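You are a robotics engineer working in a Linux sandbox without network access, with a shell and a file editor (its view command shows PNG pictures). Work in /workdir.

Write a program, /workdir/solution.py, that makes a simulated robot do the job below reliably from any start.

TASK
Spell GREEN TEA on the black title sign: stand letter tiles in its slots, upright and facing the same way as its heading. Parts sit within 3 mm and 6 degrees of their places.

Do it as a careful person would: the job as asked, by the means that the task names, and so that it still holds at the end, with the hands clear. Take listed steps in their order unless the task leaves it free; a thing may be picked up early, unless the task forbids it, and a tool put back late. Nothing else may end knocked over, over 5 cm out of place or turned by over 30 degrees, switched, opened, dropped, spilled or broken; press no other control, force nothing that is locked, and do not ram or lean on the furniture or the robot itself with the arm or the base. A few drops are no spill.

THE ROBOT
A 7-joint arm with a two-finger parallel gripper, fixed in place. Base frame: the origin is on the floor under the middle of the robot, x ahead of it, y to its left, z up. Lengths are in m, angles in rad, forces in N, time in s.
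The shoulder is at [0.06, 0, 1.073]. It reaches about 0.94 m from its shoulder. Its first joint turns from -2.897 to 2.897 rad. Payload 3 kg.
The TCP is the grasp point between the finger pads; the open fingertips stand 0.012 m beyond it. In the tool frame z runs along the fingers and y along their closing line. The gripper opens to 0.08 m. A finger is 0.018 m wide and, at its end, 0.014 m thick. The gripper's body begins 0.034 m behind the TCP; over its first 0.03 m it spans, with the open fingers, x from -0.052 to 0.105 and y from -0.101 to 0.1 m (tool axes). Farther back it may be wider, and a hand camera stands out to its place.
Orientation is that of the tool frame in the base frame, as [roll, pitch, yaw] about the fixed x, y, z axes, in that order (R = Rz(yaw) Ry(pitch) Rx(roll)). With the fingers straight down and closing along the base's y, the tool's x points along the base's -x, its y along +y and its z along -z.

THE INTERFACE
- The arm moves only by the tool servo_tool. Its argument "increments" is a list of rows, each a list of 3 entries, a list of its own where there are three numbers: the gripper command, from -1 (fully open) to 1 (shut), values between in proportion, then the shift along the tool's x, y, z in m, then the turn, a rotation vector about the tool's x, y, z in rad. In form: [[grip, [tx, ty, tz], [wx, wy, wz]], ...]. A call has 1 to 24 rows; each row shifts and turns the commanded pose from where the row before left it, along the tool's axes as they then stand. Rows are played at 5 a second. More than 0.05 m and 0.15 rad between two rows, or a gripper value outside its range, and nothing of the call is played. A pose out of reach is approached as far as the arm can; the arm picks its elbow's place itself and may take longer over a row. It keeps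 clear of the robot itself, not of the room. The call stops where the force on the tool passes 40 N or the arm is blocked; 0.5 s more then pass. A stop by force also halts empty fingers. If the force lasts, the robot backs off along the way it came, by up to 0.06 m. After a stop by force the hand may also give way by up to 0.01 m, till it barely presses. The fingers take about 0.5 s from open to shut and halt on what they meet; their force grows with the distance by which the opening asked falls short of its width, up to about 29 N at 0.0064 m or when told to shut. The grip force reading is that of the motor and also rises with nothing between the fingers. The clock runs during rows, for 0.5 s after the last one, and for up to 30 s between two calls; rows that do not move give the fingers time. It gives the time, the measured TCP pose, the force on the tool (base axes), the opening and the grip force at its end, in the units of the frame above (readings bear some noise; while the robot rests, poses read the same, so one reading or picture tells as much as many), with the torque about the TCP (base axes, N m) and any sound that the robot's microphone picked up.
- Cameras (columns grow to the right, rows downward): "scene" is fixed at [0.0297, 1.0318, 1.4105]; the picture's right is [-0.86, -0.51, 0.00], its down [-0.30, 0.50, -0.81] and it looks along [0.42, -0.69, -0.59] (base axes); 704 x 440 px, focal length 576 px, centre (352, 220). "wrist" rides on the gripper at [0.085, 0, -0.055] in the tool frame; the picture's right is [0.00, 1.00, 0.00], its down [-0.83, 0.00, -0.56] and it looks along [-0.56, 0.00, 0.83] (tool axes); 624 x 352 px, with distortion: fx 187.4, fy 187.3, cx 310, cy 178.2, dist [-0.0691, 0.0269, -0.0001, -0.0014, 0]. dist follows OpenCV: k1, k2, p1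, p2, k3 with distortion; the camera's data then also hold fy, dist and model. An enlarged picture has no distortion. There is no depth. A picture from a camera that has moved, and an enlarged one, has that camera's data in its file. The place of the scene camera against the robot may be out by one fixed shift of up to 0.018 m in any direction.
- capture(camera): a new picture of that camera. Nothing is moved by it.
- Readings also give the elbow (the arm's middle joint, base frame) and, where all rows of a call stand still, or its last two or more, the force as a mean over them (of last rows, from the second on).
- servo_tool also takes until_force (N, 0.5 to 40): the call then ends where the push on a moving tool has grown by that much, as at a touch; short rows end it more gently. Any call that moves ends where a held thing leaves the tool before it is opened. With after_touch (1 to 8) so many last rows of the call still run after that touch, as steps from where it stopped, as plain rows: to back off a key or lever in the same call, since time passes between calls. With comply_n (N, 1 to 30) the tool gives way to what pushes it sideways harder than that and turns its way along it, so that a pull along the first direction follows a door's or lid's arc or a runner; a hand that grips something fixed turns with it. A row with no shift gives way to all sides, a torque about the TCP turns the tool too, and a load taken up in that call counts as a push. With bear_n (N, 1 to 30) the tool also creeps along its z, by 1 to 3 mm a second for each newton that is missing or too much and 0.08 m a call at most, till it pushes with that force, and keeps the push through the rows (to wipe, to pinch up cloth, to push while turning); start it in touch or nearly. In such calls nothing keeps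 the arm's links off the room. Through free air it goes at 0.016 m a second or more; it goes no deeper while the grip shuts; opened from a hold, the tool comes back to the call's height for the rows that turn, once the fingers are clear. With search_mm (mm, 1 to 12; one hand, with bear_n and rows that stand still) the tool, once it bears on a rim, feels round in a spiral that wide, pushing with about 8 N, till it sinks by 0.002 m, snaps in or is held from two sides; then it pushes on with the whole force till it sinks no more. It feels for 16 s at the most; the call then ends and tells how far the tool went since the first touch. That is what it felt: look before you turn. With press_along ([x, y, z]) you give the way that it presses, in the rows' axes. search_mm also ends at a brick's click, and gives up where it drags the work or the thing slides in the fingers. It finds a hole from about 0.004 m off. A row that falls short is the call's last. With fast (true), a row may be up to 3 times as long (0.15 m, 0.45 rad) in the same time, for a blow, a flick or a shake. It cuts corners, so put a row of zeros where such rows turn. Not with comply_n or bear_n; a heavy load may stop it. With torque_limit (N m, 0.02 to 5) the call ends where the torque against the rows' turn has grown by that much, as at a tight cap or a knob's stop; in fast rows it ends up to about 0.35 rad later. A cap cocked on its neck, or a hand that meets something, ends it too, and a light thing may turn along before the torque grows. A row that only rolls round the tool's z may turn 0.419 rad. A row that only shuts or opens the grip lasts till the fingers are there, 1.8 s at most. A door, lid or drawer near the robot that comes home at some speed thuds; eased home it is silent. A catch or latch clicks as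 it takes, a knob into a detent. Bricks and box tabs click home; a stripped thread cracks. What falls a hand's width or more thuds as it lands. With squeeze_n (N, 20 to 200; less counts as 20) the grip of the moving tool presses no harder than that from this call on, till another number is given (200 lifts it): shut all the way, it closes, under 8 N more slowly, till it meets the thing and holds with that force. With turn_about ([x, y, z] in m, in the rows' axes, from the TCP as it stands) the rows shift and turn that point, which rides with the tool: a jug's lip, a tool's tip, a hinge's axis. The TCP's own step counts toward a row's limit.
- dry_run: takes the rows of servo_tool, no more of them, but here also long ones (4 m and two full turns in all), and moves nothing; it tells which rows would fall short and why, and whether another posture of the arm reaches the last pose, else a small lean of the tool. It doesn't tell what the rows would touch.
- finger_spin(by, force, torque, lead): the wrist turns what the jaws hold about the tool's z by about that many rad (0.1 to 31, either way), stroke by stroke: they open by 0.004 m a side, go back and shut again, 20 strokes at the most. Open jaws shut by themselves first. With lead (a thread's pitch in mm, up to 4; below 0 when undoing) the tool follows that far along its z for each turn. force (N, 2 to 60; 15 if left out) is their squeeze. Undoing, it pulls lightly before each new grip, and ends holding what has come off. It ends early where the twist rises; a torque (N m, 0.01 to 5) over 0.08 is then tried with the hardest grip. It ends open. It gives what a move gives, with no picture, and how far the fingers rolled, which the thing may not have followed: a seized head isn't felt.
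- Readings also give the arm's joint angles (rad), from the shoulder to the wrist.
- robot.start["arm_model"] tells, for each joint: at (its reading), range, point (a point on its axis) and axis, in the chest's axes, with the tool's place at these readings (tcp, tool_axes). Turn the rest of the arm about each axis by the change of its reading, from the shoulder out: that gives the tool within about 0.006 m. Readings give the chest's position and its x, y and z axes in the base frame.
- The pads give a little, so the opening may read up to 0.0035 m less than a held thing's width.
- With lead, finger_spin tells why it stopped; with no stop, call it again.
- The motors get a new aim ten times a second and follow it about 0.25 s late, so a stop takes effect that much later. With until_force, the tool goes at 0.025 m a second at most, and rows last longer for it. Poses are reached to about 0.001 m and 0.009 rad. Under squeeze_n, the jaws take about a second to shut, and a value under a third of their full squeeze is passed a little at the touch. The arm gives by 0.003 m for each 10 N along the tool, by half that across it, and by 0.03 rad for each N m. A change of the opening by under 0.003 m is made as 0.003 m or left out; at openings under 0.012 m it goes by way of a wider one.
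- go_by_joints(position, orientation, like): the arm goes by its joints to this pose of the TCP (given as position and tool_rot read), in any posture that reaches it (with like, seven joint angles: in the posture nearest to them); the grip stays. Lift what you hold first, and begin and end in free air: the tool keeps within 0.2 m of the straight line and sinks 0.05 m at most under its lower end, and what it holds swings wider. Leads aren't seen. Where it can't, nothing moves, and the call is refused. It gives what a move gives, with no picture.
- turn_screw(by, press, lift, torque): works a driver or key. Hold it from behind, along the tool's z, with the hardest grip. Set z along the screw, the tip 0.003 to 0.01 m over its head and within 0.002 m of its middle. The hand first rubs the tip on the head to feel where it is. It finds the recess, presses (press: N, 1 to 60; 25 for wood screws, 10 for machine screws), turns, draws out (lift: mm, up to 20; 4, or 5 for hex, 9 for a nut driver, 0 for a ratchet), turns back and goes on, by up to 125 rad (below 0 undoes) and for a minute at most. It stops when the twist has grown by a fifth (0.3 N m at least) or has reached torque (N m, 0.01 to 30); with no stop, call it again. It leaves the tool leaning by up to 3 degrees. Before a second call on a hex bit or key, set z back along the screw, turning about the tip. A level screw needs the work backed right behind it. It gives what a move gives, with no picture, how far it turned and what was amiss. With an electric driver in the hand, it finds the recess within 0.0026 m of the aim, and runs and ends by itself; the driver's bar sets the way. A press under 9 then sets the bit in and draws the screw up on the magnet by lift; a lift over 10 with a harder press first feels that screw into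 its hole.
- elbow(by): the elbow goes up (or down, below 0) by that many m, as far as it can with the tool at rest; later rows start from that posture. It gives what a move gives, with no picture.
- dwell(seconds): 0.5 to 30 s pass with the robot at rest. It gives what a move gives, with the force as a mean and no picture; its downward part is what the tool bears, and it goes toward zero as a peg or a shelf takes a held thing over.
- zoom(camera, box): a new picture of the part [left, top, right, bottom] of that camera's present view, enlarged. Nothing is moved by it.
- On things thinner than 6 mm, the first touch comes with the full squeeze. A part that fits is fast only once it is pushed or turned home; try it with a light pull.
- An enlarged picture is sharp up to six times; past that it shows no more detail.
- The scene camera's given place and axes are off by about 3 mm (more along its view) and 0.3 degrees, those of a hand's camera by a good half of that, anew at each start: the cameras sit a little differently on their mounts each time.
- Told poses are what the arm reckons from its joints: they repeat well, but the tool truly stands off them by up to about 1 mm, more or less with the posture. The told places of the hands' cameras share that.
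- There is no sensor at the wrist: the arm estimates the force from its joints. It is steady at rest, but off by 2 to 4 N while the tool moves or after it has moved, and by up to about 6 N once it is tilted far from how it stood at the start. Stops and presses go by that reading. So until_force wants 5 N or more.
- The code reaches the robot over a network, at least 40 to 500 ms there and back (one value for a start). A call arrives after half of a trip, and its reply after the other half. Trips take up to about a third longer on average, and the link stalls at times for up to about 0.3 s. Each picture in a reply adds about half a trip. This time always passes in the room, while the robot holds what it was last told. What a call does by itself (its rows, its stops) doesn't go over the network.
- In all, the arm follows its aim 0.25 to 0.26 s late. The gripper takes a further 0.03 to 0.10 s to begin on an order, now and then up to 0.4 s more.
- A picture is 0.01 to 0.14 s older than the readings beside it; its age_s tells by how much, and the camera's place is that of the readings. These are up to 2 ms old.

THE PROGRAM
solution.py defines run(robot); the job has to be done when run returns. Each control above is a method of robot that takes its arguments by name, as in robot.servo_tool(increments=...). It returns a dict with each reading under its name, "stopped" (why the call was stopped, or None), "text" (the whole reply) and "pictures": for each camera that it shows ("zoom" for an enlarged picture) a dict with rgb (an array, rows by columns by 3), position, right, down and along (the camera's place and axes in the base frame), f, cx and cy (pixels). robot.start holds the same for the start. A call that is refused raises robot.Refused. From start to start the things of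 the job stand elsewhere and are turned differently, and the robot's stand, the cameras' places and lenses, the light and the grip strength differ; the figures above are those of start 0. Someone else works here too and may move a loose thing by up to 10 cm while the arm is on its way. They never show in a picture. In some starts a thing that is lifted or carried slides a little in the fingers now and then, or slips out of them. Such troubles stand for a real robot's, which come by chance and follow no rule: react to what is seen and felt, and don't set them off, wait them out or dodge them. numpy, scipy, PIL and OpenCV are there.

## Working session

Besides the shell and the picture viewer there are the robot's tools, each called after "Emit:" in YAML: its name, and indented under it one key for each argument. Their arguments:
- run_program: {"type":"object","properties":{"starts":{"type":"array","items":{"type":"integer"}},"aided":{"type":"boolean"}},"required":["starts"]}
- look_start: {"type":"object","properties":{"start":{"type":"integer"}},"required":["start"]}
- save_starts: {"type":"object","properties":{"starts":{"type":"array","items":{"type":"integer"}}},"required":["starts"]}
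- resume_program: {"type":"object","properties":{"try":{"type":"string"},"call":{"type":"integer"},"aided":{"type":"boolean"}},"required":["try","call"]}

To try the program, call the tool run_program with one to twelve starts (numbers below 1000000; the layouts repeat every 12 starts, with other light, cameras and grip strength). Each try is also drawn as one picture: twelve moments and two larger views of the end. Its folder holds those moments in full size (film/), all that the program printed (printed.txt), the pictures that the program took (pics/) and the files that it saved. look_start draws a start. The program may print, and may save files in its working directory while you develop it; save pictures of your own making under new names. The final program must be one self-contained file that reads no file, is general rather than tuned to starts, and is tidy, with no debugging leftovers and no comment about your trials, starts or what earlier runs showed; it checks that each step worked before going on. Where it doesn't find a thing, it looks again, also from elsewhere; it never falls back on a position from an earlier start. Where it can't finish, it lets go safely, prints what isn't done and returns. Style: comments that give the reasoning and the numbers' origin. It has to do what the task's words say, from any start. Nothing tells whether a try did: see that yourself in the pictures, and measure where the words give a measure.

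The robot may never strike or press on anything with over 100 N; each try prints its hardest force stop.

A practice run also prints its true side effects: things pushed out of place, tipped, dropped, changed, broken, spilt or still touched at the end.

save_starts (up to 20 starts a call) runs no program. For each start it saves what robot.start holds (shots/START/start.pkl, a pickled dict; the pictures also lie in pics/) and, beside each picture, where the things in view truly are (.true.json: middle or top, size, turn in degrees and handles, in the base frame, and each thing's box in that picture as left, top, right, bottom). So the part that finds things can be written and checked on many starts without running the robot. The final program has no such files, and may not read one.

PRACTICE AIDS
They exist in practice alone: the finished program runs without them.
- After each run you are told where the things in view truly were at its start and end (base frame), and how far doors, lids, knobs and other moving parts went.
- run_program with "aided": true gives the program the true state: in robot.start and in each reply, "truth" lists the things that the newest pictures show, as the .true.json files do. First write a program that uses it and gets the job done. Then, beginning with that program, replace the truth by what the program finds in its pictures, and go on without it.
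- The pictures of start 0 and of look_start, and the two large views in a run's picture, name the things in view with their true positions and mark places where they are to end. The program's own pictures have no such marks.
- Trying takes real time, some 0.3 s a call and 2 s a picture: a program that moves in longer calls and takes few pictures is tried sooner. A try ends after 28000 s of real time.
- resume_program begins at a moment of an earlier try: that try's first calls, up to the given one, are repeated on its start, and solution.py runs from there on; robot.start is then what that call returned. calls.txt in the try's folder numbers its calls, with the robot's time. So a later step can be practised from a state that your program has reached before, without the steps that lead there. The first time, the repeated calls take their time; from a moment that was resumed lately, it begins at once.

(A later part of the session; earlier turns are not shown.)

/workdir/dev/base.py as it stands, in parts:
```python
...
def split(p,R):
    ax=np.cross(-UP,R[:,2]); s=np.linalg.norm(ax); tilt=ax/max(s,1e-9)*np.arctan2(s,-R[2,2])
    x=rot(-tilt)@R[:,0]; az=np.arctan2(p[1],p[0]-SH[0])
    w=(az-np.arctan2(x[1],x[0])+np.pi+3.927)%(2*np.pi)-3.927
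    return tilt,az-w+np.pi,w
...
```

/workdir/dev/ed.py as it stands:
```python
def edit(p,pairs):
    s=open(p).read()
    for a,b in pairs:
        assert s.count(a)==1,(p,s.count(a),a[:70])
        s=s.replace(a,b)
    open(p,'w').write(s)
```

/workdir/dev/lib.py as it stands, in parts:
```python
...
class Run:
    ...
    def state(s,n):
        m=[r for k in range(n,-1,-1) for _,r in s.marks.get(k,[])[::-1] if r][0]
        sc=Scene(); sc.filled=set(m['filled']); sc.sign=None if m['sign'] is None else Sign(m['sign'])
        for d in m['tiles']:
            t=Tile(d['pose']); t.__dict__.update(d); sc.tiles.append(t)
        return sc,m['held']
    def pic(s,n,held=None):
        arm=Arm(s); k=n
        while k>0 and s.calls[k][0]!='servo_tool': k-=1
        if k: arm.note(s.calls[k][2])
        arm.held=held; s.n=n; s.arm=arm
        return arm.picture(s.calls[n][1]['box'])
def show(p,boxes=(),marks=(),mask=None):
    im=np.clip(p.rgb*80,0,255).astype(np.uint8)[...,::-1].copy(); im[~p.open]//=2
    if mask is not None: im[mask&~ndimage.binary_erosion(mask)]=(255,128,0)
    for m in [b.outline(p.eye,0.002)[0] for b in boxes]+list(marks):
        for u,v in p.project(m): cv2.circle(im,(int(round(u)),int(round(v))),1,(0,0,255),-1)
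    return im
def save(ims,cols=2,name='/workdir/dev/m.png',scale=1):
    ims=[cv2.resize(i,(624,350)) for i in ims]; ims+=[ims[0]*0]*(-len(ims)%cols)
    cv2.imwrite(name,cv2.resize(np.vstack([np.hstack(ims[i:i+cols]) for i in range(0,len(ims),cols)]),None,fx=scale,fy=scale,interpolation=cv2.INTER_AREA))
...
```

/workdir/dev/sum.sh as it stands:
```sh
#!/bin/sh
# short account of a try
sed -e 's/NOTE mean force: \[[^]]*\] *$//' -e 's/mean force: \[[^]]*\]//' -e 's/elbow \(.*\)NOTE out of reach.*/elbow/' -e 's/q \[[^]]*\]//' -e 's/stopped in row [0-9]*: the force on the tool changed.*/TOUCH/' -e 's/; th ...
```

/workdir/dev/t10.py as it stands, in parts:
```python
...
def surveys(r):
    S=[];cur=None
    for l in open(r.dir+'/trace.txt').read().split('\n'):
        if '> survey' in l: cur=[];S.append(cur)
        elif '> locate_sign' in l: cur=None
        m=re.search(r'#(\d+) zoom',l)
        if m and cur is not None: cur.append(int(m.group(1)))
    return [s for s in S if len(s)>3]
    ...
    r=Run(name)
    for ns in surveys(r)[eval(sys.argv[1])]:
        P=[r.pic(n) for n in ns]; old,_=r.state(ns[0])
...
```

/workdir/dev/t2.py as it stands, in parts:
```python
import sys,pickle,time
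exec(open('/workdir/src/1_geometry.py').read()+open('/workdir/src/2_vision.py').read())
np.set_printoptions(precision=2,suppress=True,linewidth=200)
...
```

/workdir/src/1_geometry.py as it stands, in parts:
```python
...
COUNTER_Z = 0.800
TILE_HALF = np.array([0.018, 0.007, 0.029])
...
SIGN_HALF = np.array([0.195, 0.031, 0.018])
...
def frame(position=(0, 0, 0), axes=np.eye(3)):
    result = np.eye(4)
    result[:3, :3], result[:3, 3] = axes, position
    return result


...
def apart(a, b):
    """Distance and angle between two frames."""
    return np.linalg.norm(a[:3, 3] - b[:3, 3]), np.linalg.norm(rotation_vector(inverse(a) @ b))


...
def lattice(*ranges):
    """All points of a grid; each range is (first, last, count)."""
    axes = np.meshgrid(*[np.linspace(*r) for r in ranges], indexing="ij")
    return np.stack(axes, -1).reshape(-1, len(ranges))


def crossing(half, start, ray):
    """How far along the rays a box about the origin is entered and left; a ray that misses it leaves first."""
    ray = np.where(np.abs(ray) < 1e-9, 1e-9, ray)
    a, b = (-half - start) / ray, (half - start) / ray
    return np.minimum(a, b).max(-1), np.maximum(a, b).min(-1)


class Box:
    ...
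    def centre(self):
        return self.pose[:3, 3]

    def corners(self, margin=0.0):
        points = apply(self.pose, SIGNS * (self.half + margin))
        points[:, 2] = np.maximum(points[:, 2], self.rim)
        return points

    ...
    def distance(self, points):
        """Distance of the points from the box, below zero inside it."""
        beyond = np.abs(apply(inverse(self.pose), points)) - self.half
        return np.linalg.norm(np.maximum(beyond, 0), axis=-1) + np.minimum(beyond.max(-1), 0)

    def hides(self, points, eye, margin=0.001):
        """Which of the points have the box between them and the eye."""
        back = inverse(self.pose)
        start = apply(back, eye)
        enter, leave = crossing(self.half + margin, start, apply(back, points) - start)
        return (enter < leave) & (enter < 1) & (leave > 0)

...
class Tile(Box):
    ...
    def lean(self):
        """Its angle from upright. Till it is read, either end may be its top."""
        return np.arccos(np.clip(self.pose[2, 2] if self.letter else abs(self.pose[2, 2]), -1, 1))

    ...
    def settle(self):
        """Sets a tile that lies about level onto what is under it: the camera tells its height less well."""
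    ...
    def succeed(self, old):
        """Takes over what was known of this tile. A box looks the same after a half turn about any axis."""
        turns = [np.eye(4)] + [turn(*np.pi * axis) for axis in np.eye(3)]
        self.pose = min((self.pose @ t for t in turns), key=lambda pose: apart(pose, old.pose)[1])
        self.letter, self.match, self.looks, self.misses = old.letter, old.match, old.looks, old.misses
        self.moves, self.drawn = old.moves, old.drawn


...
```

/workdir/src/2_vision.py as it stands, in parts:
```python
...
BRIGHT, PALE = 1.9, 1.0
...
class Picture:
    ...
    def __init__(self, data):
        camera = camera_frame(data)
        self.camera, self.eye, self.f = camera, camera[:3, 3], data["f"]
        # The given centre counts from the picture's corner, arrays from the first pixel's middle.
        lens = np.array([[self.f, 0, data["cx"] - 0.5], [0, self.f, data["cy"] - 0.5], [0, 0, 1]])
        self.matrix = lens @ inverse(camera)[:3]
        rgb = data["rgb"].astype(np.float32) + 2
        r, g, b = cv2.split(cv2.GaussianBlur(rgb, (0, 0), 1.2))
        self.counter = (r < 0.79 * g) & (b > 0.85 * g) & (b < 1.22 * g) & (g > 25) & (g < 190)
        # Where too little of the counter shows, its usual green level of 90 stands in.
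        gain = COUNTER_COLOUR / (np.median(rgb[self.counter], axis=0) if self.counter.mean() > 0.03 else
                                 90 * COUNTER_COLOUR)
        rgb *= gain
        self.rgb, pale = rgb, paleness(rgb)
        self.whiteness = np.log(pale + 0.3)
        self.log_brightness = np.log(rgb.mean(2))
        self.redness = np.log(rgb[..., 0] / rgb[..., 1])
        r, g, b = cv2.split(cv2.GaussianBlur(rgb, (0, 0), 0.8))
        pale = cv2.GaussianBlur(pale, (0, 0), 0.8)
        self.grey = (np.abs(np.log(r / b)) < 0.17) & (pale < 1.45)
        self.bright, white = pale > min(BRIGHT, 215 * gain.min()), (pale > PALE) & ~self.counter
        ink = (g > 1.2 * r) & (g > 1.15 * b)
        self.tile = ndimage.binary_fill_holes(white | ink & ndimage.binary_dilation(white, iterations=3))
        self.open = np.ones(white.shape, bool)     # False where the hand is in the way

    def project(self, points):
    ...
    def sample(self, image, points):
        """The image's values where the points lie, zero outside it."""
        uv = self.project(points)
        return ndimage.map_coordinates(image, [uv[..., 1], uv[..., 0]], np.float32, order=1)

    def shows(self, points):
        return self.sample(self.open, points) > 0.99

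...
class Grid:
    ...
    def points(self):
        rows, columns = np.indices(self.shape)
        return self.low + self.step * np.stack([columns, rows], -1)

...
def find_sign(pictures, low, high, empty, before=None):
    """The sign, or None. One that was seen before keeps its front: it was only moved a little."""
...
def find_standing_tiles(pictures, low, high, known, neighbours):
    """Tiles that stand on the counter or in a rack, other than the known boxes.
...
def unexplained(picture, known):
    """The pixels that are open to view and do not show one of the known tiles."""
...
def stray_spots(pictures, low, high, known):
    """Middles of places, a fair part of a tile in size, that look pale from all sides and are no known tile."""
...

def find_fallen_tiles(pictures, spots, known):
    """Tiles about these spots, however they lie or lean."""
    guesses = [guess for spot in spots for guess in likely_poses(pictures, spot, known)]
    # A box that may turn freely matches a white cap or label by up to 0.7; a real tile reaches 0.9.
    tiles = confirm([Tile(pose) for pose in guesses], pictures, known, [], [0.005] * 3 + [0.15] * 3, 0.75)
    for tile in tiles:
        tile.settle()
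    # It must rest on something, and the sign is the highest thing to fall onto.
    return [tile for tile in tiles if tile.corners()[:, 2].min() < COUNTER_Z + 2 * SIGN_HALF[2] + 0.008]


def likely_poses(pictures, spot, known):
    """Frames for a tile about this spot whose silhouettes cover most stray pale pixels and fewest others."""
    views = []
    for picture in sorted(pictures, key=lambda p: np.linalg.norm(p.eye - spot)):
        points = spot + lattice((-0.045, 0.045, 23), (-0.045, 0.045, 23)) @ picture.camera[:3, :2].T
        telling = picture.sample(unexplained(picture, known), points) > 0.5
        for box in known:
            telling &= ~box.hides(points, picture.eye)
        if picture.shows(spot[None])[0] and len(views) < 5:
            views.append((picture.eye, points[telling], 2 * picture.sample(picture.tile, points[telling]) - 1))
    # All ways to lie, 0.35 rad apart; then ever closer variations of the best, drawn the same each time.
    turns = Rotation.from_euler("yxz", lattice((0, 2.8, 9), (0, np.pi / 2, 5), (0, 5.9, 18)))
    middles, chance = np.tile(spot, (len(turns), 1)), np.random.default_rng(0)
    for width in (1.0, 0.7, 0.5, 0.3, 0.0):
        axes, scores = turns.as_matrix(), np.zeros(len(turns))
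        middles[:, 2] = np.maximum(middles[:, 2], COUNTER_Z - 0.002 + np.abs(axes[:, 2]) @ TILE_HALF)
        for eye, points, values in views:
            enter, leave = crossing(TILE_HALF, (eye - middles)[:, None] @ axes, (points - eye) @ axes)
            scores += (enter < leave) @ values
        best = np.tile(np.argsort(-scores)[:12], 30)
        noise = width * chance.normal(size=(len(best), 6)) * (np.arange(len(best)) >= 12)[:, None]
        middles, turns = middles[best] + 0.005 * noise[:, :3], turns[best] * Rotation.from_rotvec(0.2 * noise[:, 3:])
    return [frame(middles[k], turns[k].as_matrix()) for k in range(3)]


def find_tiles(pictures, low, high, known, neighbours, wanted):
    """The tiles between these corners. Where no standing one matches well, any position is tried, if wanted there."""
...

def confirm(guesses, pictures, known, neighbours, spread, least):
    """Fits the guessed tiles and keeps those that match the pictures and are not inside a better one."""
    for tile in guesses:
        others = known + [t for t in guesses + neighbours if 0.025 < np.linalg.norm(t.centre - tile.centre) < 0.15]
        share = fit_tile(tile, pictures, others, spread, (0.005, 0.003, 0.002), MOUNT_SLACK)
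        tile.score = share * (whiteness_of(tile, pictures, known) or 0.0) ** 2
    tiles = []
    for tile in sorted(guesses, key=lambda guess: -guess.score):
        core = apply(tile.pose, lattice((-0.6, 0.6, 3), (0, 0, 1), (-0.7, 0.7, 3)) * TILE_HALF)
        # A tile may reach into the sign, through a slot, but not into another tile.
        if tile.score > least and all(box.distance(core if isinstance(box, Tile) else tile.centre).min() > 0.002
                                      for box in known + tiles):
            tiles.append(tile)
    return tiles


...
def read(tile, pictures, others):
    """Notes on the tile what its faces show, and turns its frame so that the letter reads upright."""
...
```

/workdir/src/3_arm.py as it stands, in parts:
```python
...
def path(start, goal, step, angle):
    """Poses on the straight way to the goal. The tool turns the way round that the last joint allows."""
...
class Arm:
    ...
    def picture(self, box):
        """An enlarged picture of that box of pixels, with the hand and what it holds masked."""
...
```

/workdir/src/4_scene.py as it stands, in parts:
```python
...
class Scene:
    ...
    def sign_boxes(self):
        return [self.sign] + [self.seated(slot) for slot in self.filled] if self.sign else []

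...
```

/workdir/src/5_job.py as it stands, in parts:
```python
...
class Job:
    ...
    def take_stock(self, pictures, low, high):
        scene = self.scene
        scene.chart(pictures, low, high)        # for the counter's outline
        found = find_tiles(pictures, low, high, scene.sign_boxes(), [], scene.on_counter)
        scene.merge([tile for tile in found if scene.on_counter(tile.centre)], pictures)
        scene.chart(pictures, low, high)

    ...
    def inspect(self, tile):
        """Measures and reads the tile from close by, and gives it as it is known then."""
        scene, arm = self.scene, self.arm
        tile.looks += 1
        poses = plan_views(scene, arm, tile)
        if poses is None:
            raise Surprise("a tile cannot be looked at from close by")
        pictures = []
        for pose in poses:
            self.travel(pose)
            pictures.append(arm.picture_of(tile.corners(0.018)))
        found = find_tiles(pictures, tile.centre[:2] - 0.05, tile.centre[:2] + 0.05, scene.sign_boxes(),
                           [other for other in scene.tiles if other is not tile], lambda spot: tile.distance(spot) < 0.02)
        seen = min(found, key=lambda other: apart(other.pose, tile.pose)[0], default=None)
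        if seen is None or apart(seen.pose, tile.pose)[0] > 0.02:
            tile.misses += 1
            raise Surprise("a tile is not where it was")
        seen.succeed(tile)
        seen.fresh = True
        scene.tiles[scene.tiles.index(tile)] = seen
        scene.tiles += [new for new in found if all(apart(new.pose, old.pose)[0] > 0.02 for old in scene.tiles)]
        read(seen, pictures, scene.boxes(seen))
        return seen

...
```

```bash
cd /workdir && sh dev/sum.sh runs/016_start1 140 '|> (inspect|survey)' | head -70; cat runs/016_start1/printed.txt | head -30
```

```text
  24.1 > slide_sign [982] [7]
  63.2 > inspect Tile[A 0.90 (0.6321 0.1892 0.8390 yaw -32.7 tilt 0.0) up [-0. -0.  1.] rim 0.816 sc 0.99]
  81.6 ! DROP on purpose
  85.7 > survey
 118.0 > inspect Tile[None 0.00 (0.4883 0.2847 0.8375 yaw 176.9 tilt 5.6) up [-0.09  0.04 -1.  ] rim 0.800 sc 0.88]
 132.7 ! inspect a tile is not where it was
 132.7 > survey
 164.3 > stand_up Tile[A 0.92 (0.4773 0.2848 0.8180 yaw -18.3 tilt 90.0) up [-1. -0.  0.] rim 0.800 sc 0.95]
 164.3 > inspect Tile[A 0.92 (0.4773 0.2848 0.8180 yaw -18.3 tilt 90.0) up [-1. -0.  0.] rim 0.800 sc 0.95]
 178.5 ! inspect a tile is not where it was
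 178.5 > survey
 205.2 > stand_up Tile[A 0.91 (0.4781 0.2849 0.8180 yaw -48.8 tilt 90.0) up [-1. -0.  0.] rim 0.800 sc 0.98]
 205.2 > inspect Tile[A 0.91 (0.4781 0.2849 0.8180 yaw -48.8 tilt 90.0) up [-1. -0.  0.] rim 0.800 sc 0.98]
 218.7 ! inspect a tile is not where it was
 218.7 > survey
 252.7 > inspect Tile[None 0.00 (0.4882 0.2845 0.8368 yaw 179.1 tilt 4.6) up [-0.07  0.03 -1.  ] rim 0.800 sc 0.87]
 268.1 ! inspect a tile is not where it was
 268.1 > survey
 306.5 > stand_up Tile[A 0.93 (0.4774 0.2850 0.8180 yaw -33.4 tilt 90.0) up [-1. -0.  0.] rim 0.800 sc 0.93]
 306.5 > inspect Tile[A 0.93 (0.4774 0.2850 0.8180 yaw -33.4 tilt 90.0) up [-1. -0.  0.] rim 0.800 sc 0.93]
 321.2 ! inspect a tile is not where it was
 321.2 > survey
 346.6 > stand_up Tile[A 0.92 (0.4783 0.2849 0.8180 yaw -55.2 tilt 90.0) up [-1. -0.  0.] rim 0.800 sc 0.98]
 346.6 > inspect Tile[A 0.92 (0.4783 0.2849 0.8180 yaw -55.2 tilt 90.0) up [-1. -0.  0.] rim 0.800 sc 0.98]
 361.0 ! inspect a tile is not where it was
 361.0 > survey
 393.9 > inspect Tile[None 0.00 (0.4894 0.2840 0.8279 yaw -177.2 tilt 2.4) up [-0.04 -0.01  1.  ] rim 0.800 sc 0.83]
 409.5 ! inspect a tile is not where it was
 409.5 > survey
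 443.9 > stand_up Tile[A 0.91 (0.4776 0.2850 0.8180 yaw -33.1 tilt 90.0) up [-1. -0.  0.] rim 0.800 sc 0.97]
 443.9 > inspect Tile[A 0.91 (0.4776 0.2850 0.8180 yaw -33.1 tilt 90.0) up [-1. -0.  0.] rim 0.800 sc 0.97]
 459.9 ! inspect a tile is not where it was
 459.9 > survey
 486.9 > stand_up Tile[A 0.91 (0.4782 0.2848 0.8180 yaw -96.4 tilt 90.0) up [-1. -0. -0.] rim 0.800 sc 0.98]
 486.9 > inspect Tile[A 0.91 (0.4782 0.2848 0.8180 yaw -96.4 tilt 90.0) up [-1. -0. -0.] rim 0.800 sc 0.98]
 501.3 ! inspect a tile is not where it was
 501.3 > survey
 535.1 > inspect Tile[None 0.00 (0.4896 0.2840 0.8316 yaw -0.2 tilt 3.1) up [0.05 0.02 1.  ] rim 0.800 sc 0.77]
 550.0 ! inspect a tile is not where it was
 550.0 > survey
 588.4 > stand_up Tile[A 0.92 (0.4776 0.2849 0.8180 yaw -23.6 tilt 90.0) up [-1. -0.  0.] rim 0.800 sc 0.93]
 588.4 > inspect Tile[A 0.92 (0.4776 0.2849 0.8180 yaw -23.6 tilt 90.0) up [-1. -0.  0.] rim 0.800 sc 0.93]
 604.6 ! inspect a tile is not where it was
 613.9 > slide_sign [(0.5761 0.4819 0.8203 yaw 98.5 tilt 0.1) (0.5736 0.4743 0.8202 yaw 98.5 tilt 0.1) (0.5711 0.4667 0.8200 yaw 98.5 tilt 0
Looking again: the tile slipped out of the fingers.
Looking again: a tile is not where it was.
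Looking again: a tile is not where it was.
Looking again: a tile is not where it was.
Looking again: a tile is not where it was.
Looking again: a tile is not where it was.
Looking again: a tile is not where it was.
Looking again: a tile is not where it was.
Looking again: a tile is not where it was.
Looking again: a tile is not where it was.
Looking again: a tile is not where it was.
Looking again: a tile is not where it was.
Not done: no tile in slot 1 (G), slot 2 (R), slot 3 (E), slot 4 (E), slot 5 (N), slot 6 (T), slot 7 (E), slot 8 (A)
clock 650 cpu 101 calls 438
```

```bash
cd /workdir && cat dev/t8.py dev/looks.py
```

```text
exec(open('/workdir/dev/looks.py').read())
errs=[];bad=[];nread=0;tot=0
_fit=fit; SH=[]
def fit(*a,**k):
    r=_fit(*a,**k); a[0].share=r; return r
for r in RUNS:
    B=true_boxes(r); T=[b for b in B if b.kind=='tile']
    for t,ns in looks(r):
        tr=min(T,key=lambda b:np.linalg.norm(b.centre-t.centre))
        if np.linalg.norm(tr.centre-t.centre)>0.03: continue
        sc,_=r.state(ns[0]); P=[r.pic(n) for n in ns]; tot+=1
        found=find_tiles(P,t.centre[:2]-0.05,t.centre[:2]+0.05,sc.sign_boxes(),[o for o in sc.tiles if apart(o.pose,t.pose)[0]>0.02],lambda s:t.distance(s)<0.02)
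        seen=min(found,key=lambda o:apart(o.pose,t.pose)[0],default=None)
        ok=seen is not None and np.linalg.norm(seen.centre-tr.centre)<0.005 and seen.rim==tr.rim
        if ok:
            e=apply(inverse(tr.pose),seen.centre)*1000; dy=(np.degrees(yaw_of(seen.pose)-yaw_of(tr.pose))+90)%180-90
            errs.append([*e,dy,seen.share,whiteness_of(seen,P)])
            read(seen,P,[b for b in sc.boxes() if np.linalg.norm(b.centre-seen.centre)>0.02])
            ok=seen.letter==tr.letter and abs(apart(seen.pose,tr.pose)[1])<0.1
        if not ok:
            print(r.dir[-7:],ns,tr.letter,tr.rim,None if seen is None else (1000*(seen.centre-tr.centre),seen.rim,seen.letter))
            bad+=[show(p,[seen] if seen else [],mask=p.tile) for p in P]
errs=np.array(errs); print(tot,len(errs),'rms',np.sqrt((errs[:,:4]**2).mean(0)),'max',np.abs(errs[:,:4]).max(0),'share',np.sort(errs[:,4])[:8],'white',np.sort(errs[:,5])[:8])
if bad: save(bad[:16],4,scale=0.7)
exec(open('/workdir/dev/lib.py').read())
def truth_of(r):
    things=[]
    for rep in [r.start]+[c[2] for c in r.calls.values()]:
        for t in rep.get('truth') or []:
            if not any(o['name']==t['name'] and np.linalg.norm(np.array(o['centre'])-t['centre'])<0.004 for o in things): things.append(t)
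    return things
def looks(r):
    lines=open(r.dir+'/trace.txt').read().split('\n'); out=[]; cur=None
    for l in lines:
        if '> inspect' in l:
            m=re.search(r'\(([-\d.]+) ([-\d.]+) ([-\d.]+) yaw ([-\d.]+).*rim ([\d.]+)',l); v=list(map(float,m.groups()))
            cur=[Tile(standing(*v[:3],np.radians(v[3])),COUNTER_Z+RACK_TOP if v[4]>0.81 else COUNTER_Z),[]]; out.append(cur)
        m=re.search(r'#(\d+) zoom',l)
        if m and cur is not None: cur[1].append(int(m.group(1)))
    return [o for o in out if len(o[1])==2]
RUNS=[Run(n) for n in sorted(os.listdir('/workdir/runs')) if n.startswith('008')]
def true_boxes(r):
    out=[]
    for t in truth_of(r):
        n=t['name']
        if 'tile' in n:
            b=Tile(standing(*t['centre'],np.radians(t['yaw'])),COUNTER_Z+RACK_TOP if t['centre'][2]>0.833 else COUNTER_Z); b.letter=n.split()[1].upper(); b.kind='tile'
        elif 'rack' in n or 'sign' in n:
            b=Box(standing(*t['centre'],np.radians(t['yaw'])),np.array(t['size'])/2); b.kind=n.split()[0]
        else: continue
        out.append(b)
    return out
```

```bash
cd /workdir && cat > dev/t12.py <<'E'
exec(open('/workdir/dev/lib.py').read())
def inspects(r):
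    out=[];cur=None
    for l in open(r.dir+'/trace.txt'):
        if '> inspect' in l:
            m=re.search(r'\(([-\d.]+) ([-\d.]+) ([-\d.]+) yaw',l); cur=[float(l.split()[0]),np.array(list(map(float,m.groups()))),[]]; out.append(cur)
        elif re.search(r'[<!] inspect',l): cur=None
        m=re.search(r'#(\d+) zoom',l)
        if m and cur is not None: cur[2].append(int(m.group(1)))
    return [o for o in out if len(o[2])==2]
def setup(r,t0):
    t,c,ns=min(inspects(r),key=lambda o:abs(o[0]-t0))
    sc,_=r.state(ns[0]); tile=min(sc.tiles,key=lambda x:np.linalg.norm(x.centre-c)); P=[r.pic(n) for n in ns]
    return sc,tile,P
E
cat > dev/a.py <<'E'
exec(open('/workdir/dev/t12.py').read())
ims=[]
for name,t0 in (('016_start1',164),('016_start1',205),('016_start1',118),('016_start2',569)):
    r=Run(name); sc,tile,P=setup(r,t0)
    low,high=tile.centre[:2]-0.05,tile.centre[:2]+0.05
    nb=[o for o in sc.tiles if o is not tile]
    st=find_standing_tiles(P,low,high,sc.sign_boxes(),nb)
    print(name,t0,tile.centre*1000,tile.pose[2,:3],[(t.centre*1000,t.score) for t in st])
    spots=stray_spots(P,low,high,sc.sign_boxes()+nb); print(' spots',[(s*1000,tile.distance(s)) for s in spots])
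    g=[Tile(tile.pose)]+[Tile(p) for s in spots for p in likely_poses(P,s,sc.sign_boxes()+nb)]
    confirm(g,P,sc.sign_boxes()+nb,[],[0.005]*3+[0.15]*3,0.75)
    print([(t.centre*1000,t.pose[2,:3],round(float(t.score),2)) for t in g])
    ims+=[show(p,[g[0]],mask=p.tile) for p in P]
save(ims,4,scale=0.7)
E
python dev/a.py
```

```text
016_start1 164 [477.28 284.81 818.  ] [-1. -0.  0.] []
 spots [(array([473.11, 275.67, 841.82]), np.float64(0.006222346455484499))]
[(array([477.75, 286.9 , 820.78]), array([-1.  ,  0.  ,  0.01]), 1.0), (array([468.46, 273.35, 854.52]), array([0.04, 0.62, 0.78]), 0.26), (array([467.33, 273.48, 854.18]), array([0.04, 0.61, 0.79]), 0.24), (array([469.01, 271.69, 853.28]), array([0.14, 0.51, 0.85]), 0.36)]
016_start1 205 [478.15 284.93 818.  ] [-1. -0.  0.] []
 spots [(array([472.72, 275.71, 842.21]), np.float64(0.006609721374251279))]
[(array([477.69, 286.81, 821.05]), array([-1.  ,  0.  , -0.01]), 1.0), (array([461.57, 271.31, 860.5 ]), array([-0.5 ,  0.4 ,  0.77]), 0.14), (array([461.05, 275.25, 852.27]), array([-0.26,  0.56,  0.79]), 0.11), (array([461.38, 277.06, 856.32]), array([-0.32,  0.57,  0.75]), 0.06)]
016_start1 118 [488.3  284.7  837.49] [-0.09  0.04 -1.  ] []
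 spots [(array([473.48, 276.7 , 842.89]), np.float64(0.0015382599667575552))]
[(array([487.08, 288.97, 836.97]), array([-0.1 , -0.02, -0.99]), 0.37), (array([467.86, 272.47, 856.99]), array([-0.07,  0.55,  0.83]), 0.58), (array([467.37, 276.79, 847.77]), array([ 0.07,  0.57, -0.82]), 0.53), (array([468.27, 272.56, 856.62]), array([-0.09,  0.55,  0.83]), 0.48)]
016_start2 569 [694.05 320.54 825.61] [-0.01 -0.69 -0.72] [(array([740.64, 289.44, 836.36]), np.float64(0.9932432432432432)), (array([686.57, 326.82, 827.3 ]), np.float64(0.7210884353741497))]
 spots [(array([671.23, 333.81, 833.39]), np.float64(0.0064248614670435805))]
[(array([695.14, 320.88, 824.74]), array([ 0.  , -0.69, -0.73]), 1.0), (array([682.54, 332.31, 832.49]), array([0.1 , 0.94, 0.32]), 0.55), (array([680.43, 333.66, 831.05]), array([0.1 , 0.98, 0.15]), 0.64), (array([681.35, 331.79, 834.32]), array([0.04, 0.94, 0.35]), 0.6)]
```

View /workdir/dev/m.png

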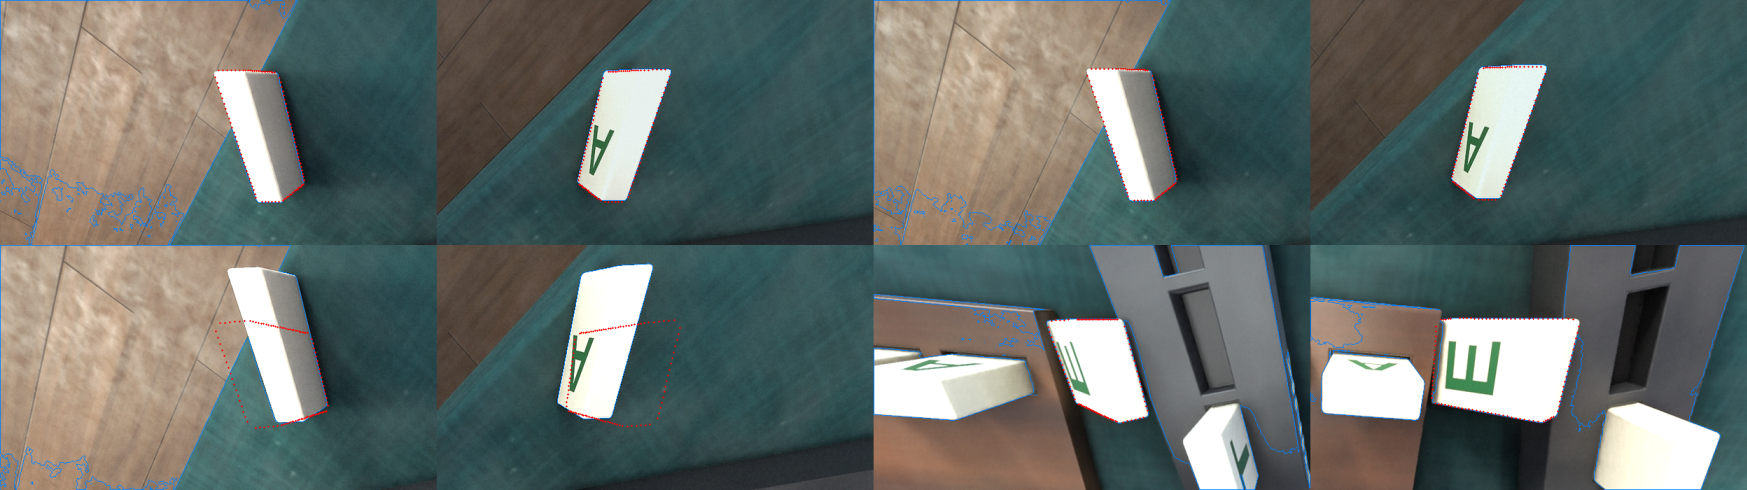

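```bash
cd /workdir && cat > dev/t13.py <<'E'
# close looks at fallen tiles: does the search find them without the earlier pose?
exec(open('/workdir/dev/t12.py').read())
if not os.path.exists('/workdir/dev/fallen.pkl'):
    C=[]
    for name in sorted(os.listdir('/workdir/runs')):
        if name[:3] not in ('014','015','016'): continue
        r=Run(name)
        for t0,c,ns in inspects(r):
            sc,_=r.state(ns[0]); tile=min(sc.tiles,key=lambda x:np.linalg.norm(x.centre-c))
            if tile.lean<0.3: continue
            sc,tile,P=setup(r,t0); nb=[o for o in sc.tiles if o is not tile]
            g=[Tile(tile.pose)]; confirm(g,P,sc.sign_boxes()+nb,[],[0.005]*3+[0.15]*3,0.75)
            print(name,t0,round(float(g[0].score),2),g[0].pose[2,:3])
            if g[0].score>0.8: C.append((name,t0,g[0].pose))
    pickle.dump(C,open('/workdir/dev/fallen.pkl','wb'))
C=pickle.load(open('/workdir/dev/fallen.pkl','rb')); ok=0; R={}
for name,t0,pose in C:
    r=R.setdefault(name,None) or Run(name); R[name]=r
    sc,tile,P=setup(r,t0); nb=[o for o in sc.tiles if o is not tile]
    found=find_tiles(P,tile.centre[:2]-0.05,tile.centre[:2]+0.05,sc.sign_boxes(),nb,lambda s:tile.distance(s)<0.02)
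    seen=min(found,key=lambda o:apart(o.pose,pose)[0],default=None)
    if seen: seen.succeed(Tile(pose))
    good=seen is not None and apart(seen.pose,pose)[0]<0.005 and apart(seen.pose,pose)[1]<0.15
    ok+=good
    if not good: print('BAD',name,t0,seen and (apart(seen.pose,pose),seen.score))
print(ok,len(C))
E
time python dev/t13.py | awk '$3<0.9 || /BAD/ || NF==2'
```

```text
014_start7 696.1 0.0 [-0.96  0.27  0.11]
014_start7 799.3 0.76 [-0.  0. -1.]
014_start7 992.7 0.0 [-0.86  0.51  0.  ]
014_start7 1031.0 0.0 [-0.86  0.51  0.  ]
016_start0 402.9 0.89 [0.01 0.32 0.95]
016_start2 615.7 0.44 [ 0.03 -0.02 -1.  ]
BAD 016_start1 164.3 None
BAD 016_start1 205.2 None
BAD 016_start1 306.5 None
BAD 016_start1 346.6 None
BAD 016_start1 443.9 None
BAD 016_start1 486.9 None
BAD 016_start1 588.4 None
BAD 016_start2 568.4 ((np.float64(0.010734813961240076), np.float64(0.7546327725019178)), np.float64(0.7210884353741497))
23 31
real	0m18.707s
user	0m18.454s
sys	0m0.427s
```

```bash
cd /workdir && python - <<'E'
exec(open('dev/ed.py').read())
edit('src/2_vision.py',[
("""        self.open = np.ones(white.shape, bool)     # False where the hand is in the way
""","""        # What a pixel says for a tile: the counter speaks against one, a barely pale floor hardly for it.
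        self.favour = np.where(self.tile, np.clip((pale - PALE) / (BRIGHT - PALE) - 0.3, -0.3, 1) + ink, -1)
        self.open = np.ones(white.shape, bool)     # False where the hand is in the way
"""),
("2 * picture.sample(picture.tile, points[telling]) - 1","picture.sample(picture.favour, points[telling])"),
])
E
time python dev/t13.py
```

```text
BAD 016_start1 164.3 None
BAD 016_start1 205.2 None
BAD 016_start1 306.5 None
BAD 016_start1 346.6 None
BAD 016_start1 443.9 None
BAD 016_start1 486.9 None
BAD 016_start1 588.4 None
BAD 016_start2 148.1 ((np.float64(0.0042622273385774815), np.float64(0.4027334112656881)), np.float64(0.928))
BAD 016_start2 568.4 ((np.float64(0.010734813961240076), np.float64(0.7546327725019178)), np.float64(0.7210884353741497))
22 31
real	0m14.036s
user	0m13.858s
sys	0m0.376s
```

```bash
cd /workdir && cat > dev/a.py <<'E'
exec(open('/workdir/dev/t12.py').read())
ims=[]
for name,t0 in (('016_start1',164),('016_start2',148),('016_start2',569)):
    r=Run(name); sc,tile,P=setup(r,t0)
    low,high=tile.centre[:2]-0.05,tile.centre[:2]+0.05
    nb=[o for o in sc.tiles if o is not tile]
    spots=stray_spots(P,low,high,sc.sign_boxes()+nb); print(' spots',[(s*1000,tile.distance(s)) for s in spots])
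    g=[Tile(p) for s in spots for p in likely_poses(P,s,sc.sign_boxes()+nb)]
    for p in P:
        ims.append(show(p,[g[0]],mask=p.tile)); ims.append(np.dstack([np.clip(128+127*p.favour,0,255).astype(np.uint8)]*3))
    print([(t.centre*1000,t.pose[2,:3]) for t in g])
    confirm(g,P,sc.sign_boxes()+nb,[],[0.005]*3+[0.15]*3,0.75)
    print([(t.centre*1000,t.pose[2,:3],round(float(t.score),2)) for t in g])
save(ims,4,scale=0.6)
E
python dev/a.py
```

```text
 spots [(array([473.11, 275.67, 841.82]), np.float64(0.006222346455484499))]
[(array([465.26, 274.57, 851.86]), array([-0.05,  0.59, -0.81])), (array([466.89, 273.12, 851.81]), array([-0.1 ,  0.58, -0.8 ])), (array([467.88, 274.59, 850.19]), array([-0.01,  0.64, -0.77]))]
[(array([466.58, 273.04, 857.94]), array([ 0.01,  0.53, -0.85]), 0.55), (array([467.22, 271.94, 854.52]), array([-0.08,  0.52, -0.85]), 0.52), (array([466.8 , 271.12, 856.17]), array([ 0.01,  0.6 , -0.8 ]), 0.52)]
 spots [(array([715.27, 411.72, 815.7 ]), np.float64(0.0017009966774796997))]
[(array([715.22, 410.37, 811.91]), array([-0.39,  0.92, -0.01])), (array([715.62, 410.28, 810.57]), array([-0.24,  0.97,  0.05])), (array([716.62, 410.32, 811.83]), array([-0.36,  0.93,  0.03]))]
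[(array([715.75, 410.8 , 810.76]), array([-0.4 ,  0.92, -0.01]), 0.93), (array([715.7 , 410.76, 810.8 ]), array([-0.41,  0.91, -0.01]), 0.91), (array([715.75, 410.8 , 810.75]), array([-0.4 ,  0.92, -0.01]), 0.93)]
 spots [(array([671.23, 333.81, 833.39]), np.float64(0.0064248614670435805))]
[(array([683.72, 326.9 , 829.5 ]), array([-0.03,  0.85, -0.52])), (array([685.22, 326.93, 825.7 ]), array([ 0.08,  0.92, -0.37])), (array([684.26, 333.12, 821.41]), array([0.2 , 0.98, 0.06]))]
[(array([687.33, 326.79, 834.96]), array([-0.02,  0.77, -0.63]), 0.61), (array([687.94, 326.44, 833.46]), array([-0.02,  0.78, -0.63]), 0.57), (array([686.87, 329.49, 825.23]), array([0.1 , 0.92, 0.37]), 0.65)]
```

View /workdir/dev/m.png

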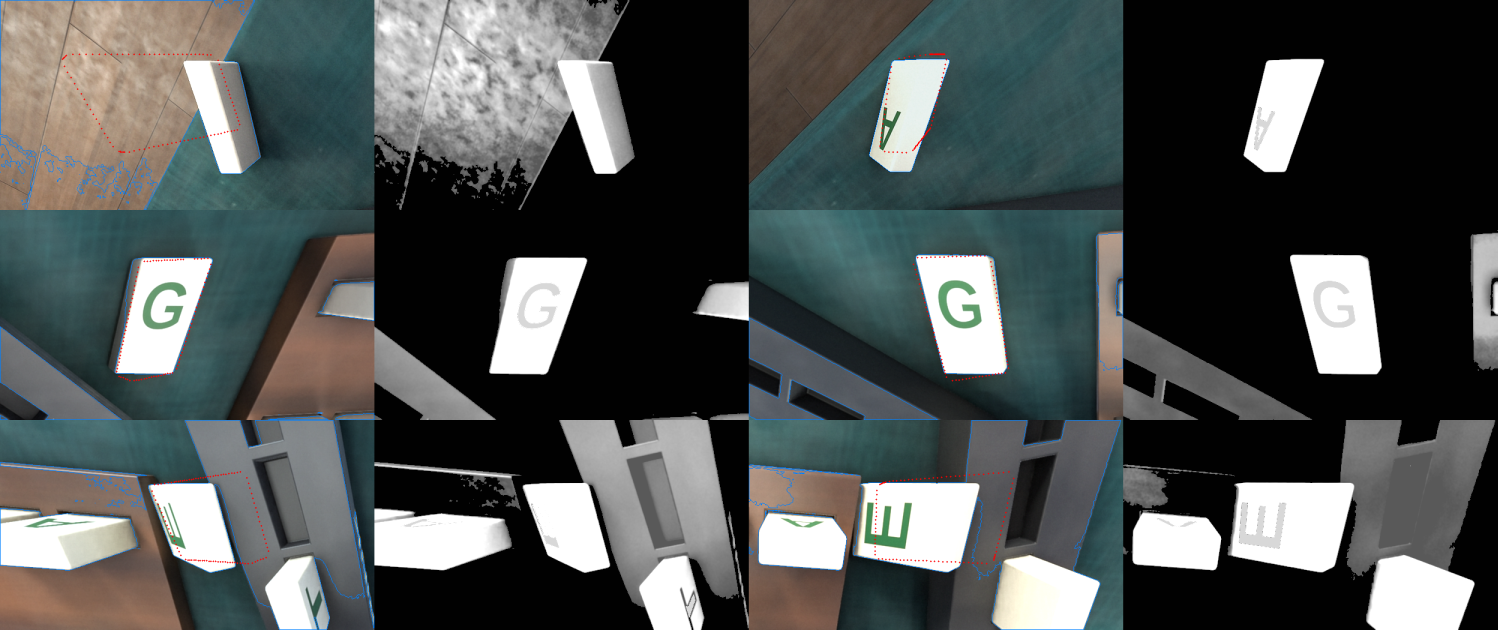

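```bash
cd /workdir && python - <<'E'
exec(open('dev/ed.py').read())
s=open('src/2_vision.py').read()
a=s.index('def find_fallen_tiles'); b=s.index('def confirm(')
s=s[:a]+'''def find_fallen_tiles(pictures, poses, known):
    """Tiles about these frames, however they lie or lean."""
    # A box that may turn freely matches a white cap or label by up to 0.7; a real tile reaches 0.9.
    tiles = confirm([Tile(pose) for pose in poses], pictures, known, [], [0.005] * 3 + [0.15] * 3, 0.75)
    for tile in tiles:
        tile.settle()
    # It must rest on something, and the sign is the highest thing to fall onto.
    return [tile for tile in tiles if tile.corners()[:, 2].min() < COUNTER_Z + 2 * SIGN_HALF[2] + 0.008]


def likely_poses(pictures, spot, known):
    """Frames for a tile about this spot whose silhouettes cover most stray pale pixels and fewest others."""
    views = []
    for picture in sorted(pictures, key=lambda p: np.linalg.norm(p.eye - spot)):
        points = spot + lattice((-0.055, 0.055, 25), (-0.055, 0.055, 25)) @ picture.camera[:3, :2].T
        telling = picture.sample(unexplained(picture, known), points) > 0.5
        for box in known:
            telling &= ~box.hides(points, picture.eye)
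        if picture.shows(spot[None])[0] and len(views) < 5:
            views.append((picture.eye, points[telling], 2 * picture.sample(picture.tile, points[telling]) - 1))
    # Level on the counter, then any way at all, 0.35 rad apart; ever closer variations of the best follow.
    level = lattice((-0.01, 0.01, 3), (-0.01, 0.01, 3), (0, 0, 1), (0, np.pi / 2, 2), (0, np.pi / 2, 2), (0, 2.8, 9))
    slanted = lattice((0, 0, 1), (0, 0, 1), (0, 0, 1), (0, 2.8, 9), (0, np.pi / 2, 5), (0, 5.9, 18))
    poses, chance = [], np.random.default_rng(0)
    for starts, free in ((level, 0), (slanted, 1)):
        middles, turns = spot + starts[:, :3], Rotation.from_euler("yxz", starts[:, 3:])
        for width in (1.0, 0.7, 0.5, 0.3, 0.0):
            axes, scores = turns.as_matrix(), np.zeros(len(turns))
            middles[:, 2] = np.maximum(free * middles[:, 2], COUNTER_Z + np.abs(axes[:, 2]) @ TILE_HALF)
            for eye, points, values in views:
                enter, leave = crossing(TILE_HALF, (eye - middles)[:, None] @ axes, (points - eye) @ axes)
                scores += (enter < leave) @ values
            best = np.tile(np.argsort(-scores)[:12], 30)
            noise = width * chance.normal(size=(len(best), 6)) * (np.arange(len(best)) >= 12)[:, None]
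            middles = middles[best] + 0.005 * noise[:, :3]
            turns = Rotation.from_rotvec(0.2 * noise[:, 3:] * (free, free, 1)) * turns[best]
        poses += [frame(middles[k], turns[k].as_matrix()) for k in range(2)]
    return poses


def find_tiles(pictures, low, high, known, neighbours, wanted, hints=()):
    """The tiles between these corners. Where no standing one matches well, any position is tried, if wanted there."""
    tiles = find_standing_tiles(pictures, low, high, known, neighbours)
    certain = known + neighbours + [tile for tile in tiles if tile.score > 0.9]
    spots = [spot for spot in stray_spots(pictures, low, high, certain) if wanted(spot)]
    poses = list(hints) + [pose for spot in spots for pose in likely_poses(pictures, spot, certain)]
    for tile in find_fallen_tiles(pictures, poses, certain):
        rivals = [other for other in tiles if apart(other.pose, tile.pose)[0] < 0.02]
        if all(tile.lean > 0.15 and tile.score > rival.score for rival in rivals):
            tiles = [other for other in tiles if other not in rivals] + [tile]
    return tiles


'''+s[b:]
s=s.replace("""        # What a pixel says for a tile: the counter speaks against one, a barely pale floor hardly for it.
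        self.favour = np.where(self.tile, np.clip((pale - PALE) / (BRIGHT - PALE) - 0.3, -0.3, 1) + ink, -1)
""","")
open('src/2_vision.py','w').write(s)
edit('src/5_job.py',[("""        found = find_tiles(pictures, tile.centre[:2] - 0.05, tile.centre[:2] + 0.05, scene.sign_boxes(),
                           [other for other in scene.tiles if other is not tile], lambda spot: tile.distance(spot) < 0.02)
""","""        neighbours = [other for other in scene.tiles if other is not tile]
        found = find_tiles(pictures, tile.centre[:2] - 0.05, tile.centre[:2] + 0.05, scene.sign_boxes(), neighbours,
                           lambda spot: tile.distance(spot) < 0.02, [tile.pose] * int(tile.lean > 0.15))
""")])
E
time python dev/t13.py; sed -i 's/lambda s:tile.distance(s)<0.02)/lambda s:tile.distance(s)<0.02,[tile.pose]*len(sys.argv[1:]))/' dev/t13.py; python dev/t13.py h; python dev/t8.py
```

```text
BAD 016_start2 568.4 ((np.float64(0.010734813961240076), np.float64(0.7546327725019178)), np.float64(0.7210884353741497))
30 31
31 31
start24 [34, 36] G 0.8 (array([ 0.72,  0.84, -0.08]), 0.8, None)
88 88 rms [1.62 1.11 1.08 1.26] max [3.17 2.13 2.57 4.43] share [0.98 0.99 0.99 0.99 0.99 1.   1.   1.  ] white [0.9  0.96 0.96 0.97 0.98 1.   1.   1.  ]
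real	0m22.339s
user	0m25.876s
sys	0m0.403s
```

```bash
cd /workdir && cat > dev/t14.py <<'E'
# all surveys of the given runs through take_stock, from a blank scene
exec(open('/workdir/dev/t10.py').read().split('ims=[]')[0])
for name in sys.argv[2:]:
    r=Run(name)
    for ns in surveys(r)[eval(sys.argv[1])]:
        P=[r.pic(n) for n in ns]; old,_=r.state(ns[0])
        eyes=np.array([p.eye[:2] for p in P]); low,high=eyes.min(0)-0.45,eyes.max(0)+0.45
        j=Job(r); sc=j.scene; sc.filled=old.filled; sc.sign=find_sign(P,low,high,sc.empty); t=time.time()
        j.take_stock(P,low,high)
        print(name,ns[0],len(sc.tiles)+len(sc.filled),''.join(x.letter or '?' for x in sc.tiles),'%.1fs'%(time.time()-t),'min sc %.2f'%min(x.score for x in sc.tiles),[(x.letter,x.centre.round(3).tolist(),x.pose[2,:3].round(1).tolist(),round(float(x.score),2)) for x in sc.tiles if x.lean>0.05])
E
(python dev/t14.py ':1' 010_start0 010_start1 010_start2 010_start3 009_start4 009_start6 011_start5 011_start7 011_start8 011_start9 011_start10 011_start11 2>&1 || true) | sed 's/^/A /' | head -3; sed -i 's/surveys(r)\[eval(sys.argv\[1\])\]/eval("surveys(r)[%s]"%sys.argv[1])/' dev/t14.py
python dev/t14.py ':1' 010_start0 010_start1 010_start2 010_start3 009_start4 009_start6 011_start5 011_start7 011_start8 011_start9 011_start10 011_start11 > /tmp/a.txt 2>&1 &
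python dev/t14.py '1:7' 016_start1 016_start2 > /tmp/b.txt 2>&1; wait; cat /tmp/a.txt /tmp/b.txt
```

```text
A Traceback (most recent call last):
A   File "/workdir/dev/t14.py", line 5, in <module>
A     for ns in surveys(r)[eval(sys.argv[1])]:
010_start0 2 12 MTERLE?E?KNS 5.0s min sc 0.97 []
010_start1 2 12 RETMENLEAKSG 5.8s min sc 0.93 []
010_start2 2 12 MTERAEKSENLG 4.3s min sc 0.97 []
010_start3 2 12 M?NKELGRAESE 4.3s min sc 0.95 []
009_start4 2 12 MTARFLF?EKNG 4.9s min sc 0.82 []
009_start6 2 12 EKNM?EGRLAES 8.7s min sc 0.96 []
011_start5 2 12 ?MRFANLKEG?S 6.2s min sc 0.98 []
011_start7 2 12 M?ETL??SE?KN 7.2s min sc 0.87 []
011_start8 2 12 NLAERSMTKELG 5.4s min sc 0.95 []
011_start9 2 12 FA?KFMESLNGR 5.3s min sc 0.97 []
011_start10 3 12 TESNKLEMRAE? 8.2s min sc 0.75 []
011_start11 2 12 TESRNFK?AGM? 6.9s min sc 0.92 []
016_start1 51 12 EENTRELMKSG? 6.9s min sc 0.86 [(None, [0.489, 0.285, 0.834], [-0.0, -0.0, 1.0], 0.86)]
016_start1 78 12 ETKENSEMLRGA 5.4s min sc 0.95 [('A', [0.477, 0.285, 0.818], [-1.0, -0.0, 0.0], 0.95)]
016_start1 103 12 MRETNELEKSGA 8.0s min sc 0.91 [('A', [0.478, 0.285, 0.818], [-1.0, -0.0, 0.0], 0.98)]
016_start1 126 12 EETNRKLSEMG? 8.1s min sc 0.78 [(None, [0.49, 0.283, 0.827], [0.1, -0.0, 1.0], 0.78)]
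016_start1 155 12 TEKNEESMRGLA 6.0s min sc 0.93 [('A', [0.477, 0.285, 0.818], [-1.0, -0.0, 0.0], 0.93)]
016_start1 184 12 MERETNKLESGA 9.0s min sc 0.95 [('A', [0.478, 0.285, 0.818], [-1.0, -0.0, 0.0], 0.98)]
016_start2 70 12 ENKSTMAEELRG 6.5s min sc 0.96 [('G', [0.713, 0.411, 0.807], [0.0, -1.0, 0.0], 1.0)]
016_start2 309 12 AKLMSE 7.2s min sc 0.98 [('E', [0.694, 0.321, 0.826], [0.0, -0.7, -0.7], 0.99)]
016_start2 352 15 MSAKL?NE? 8.2s min sc 0.53 [('E', [0.545, 0.447, 0.807], [0.0, -1.0, -0.0], 0.98), (None, [0.729, 0.5, 0.863], [-1.0, 0.2, 0.0], 0.76)]
```

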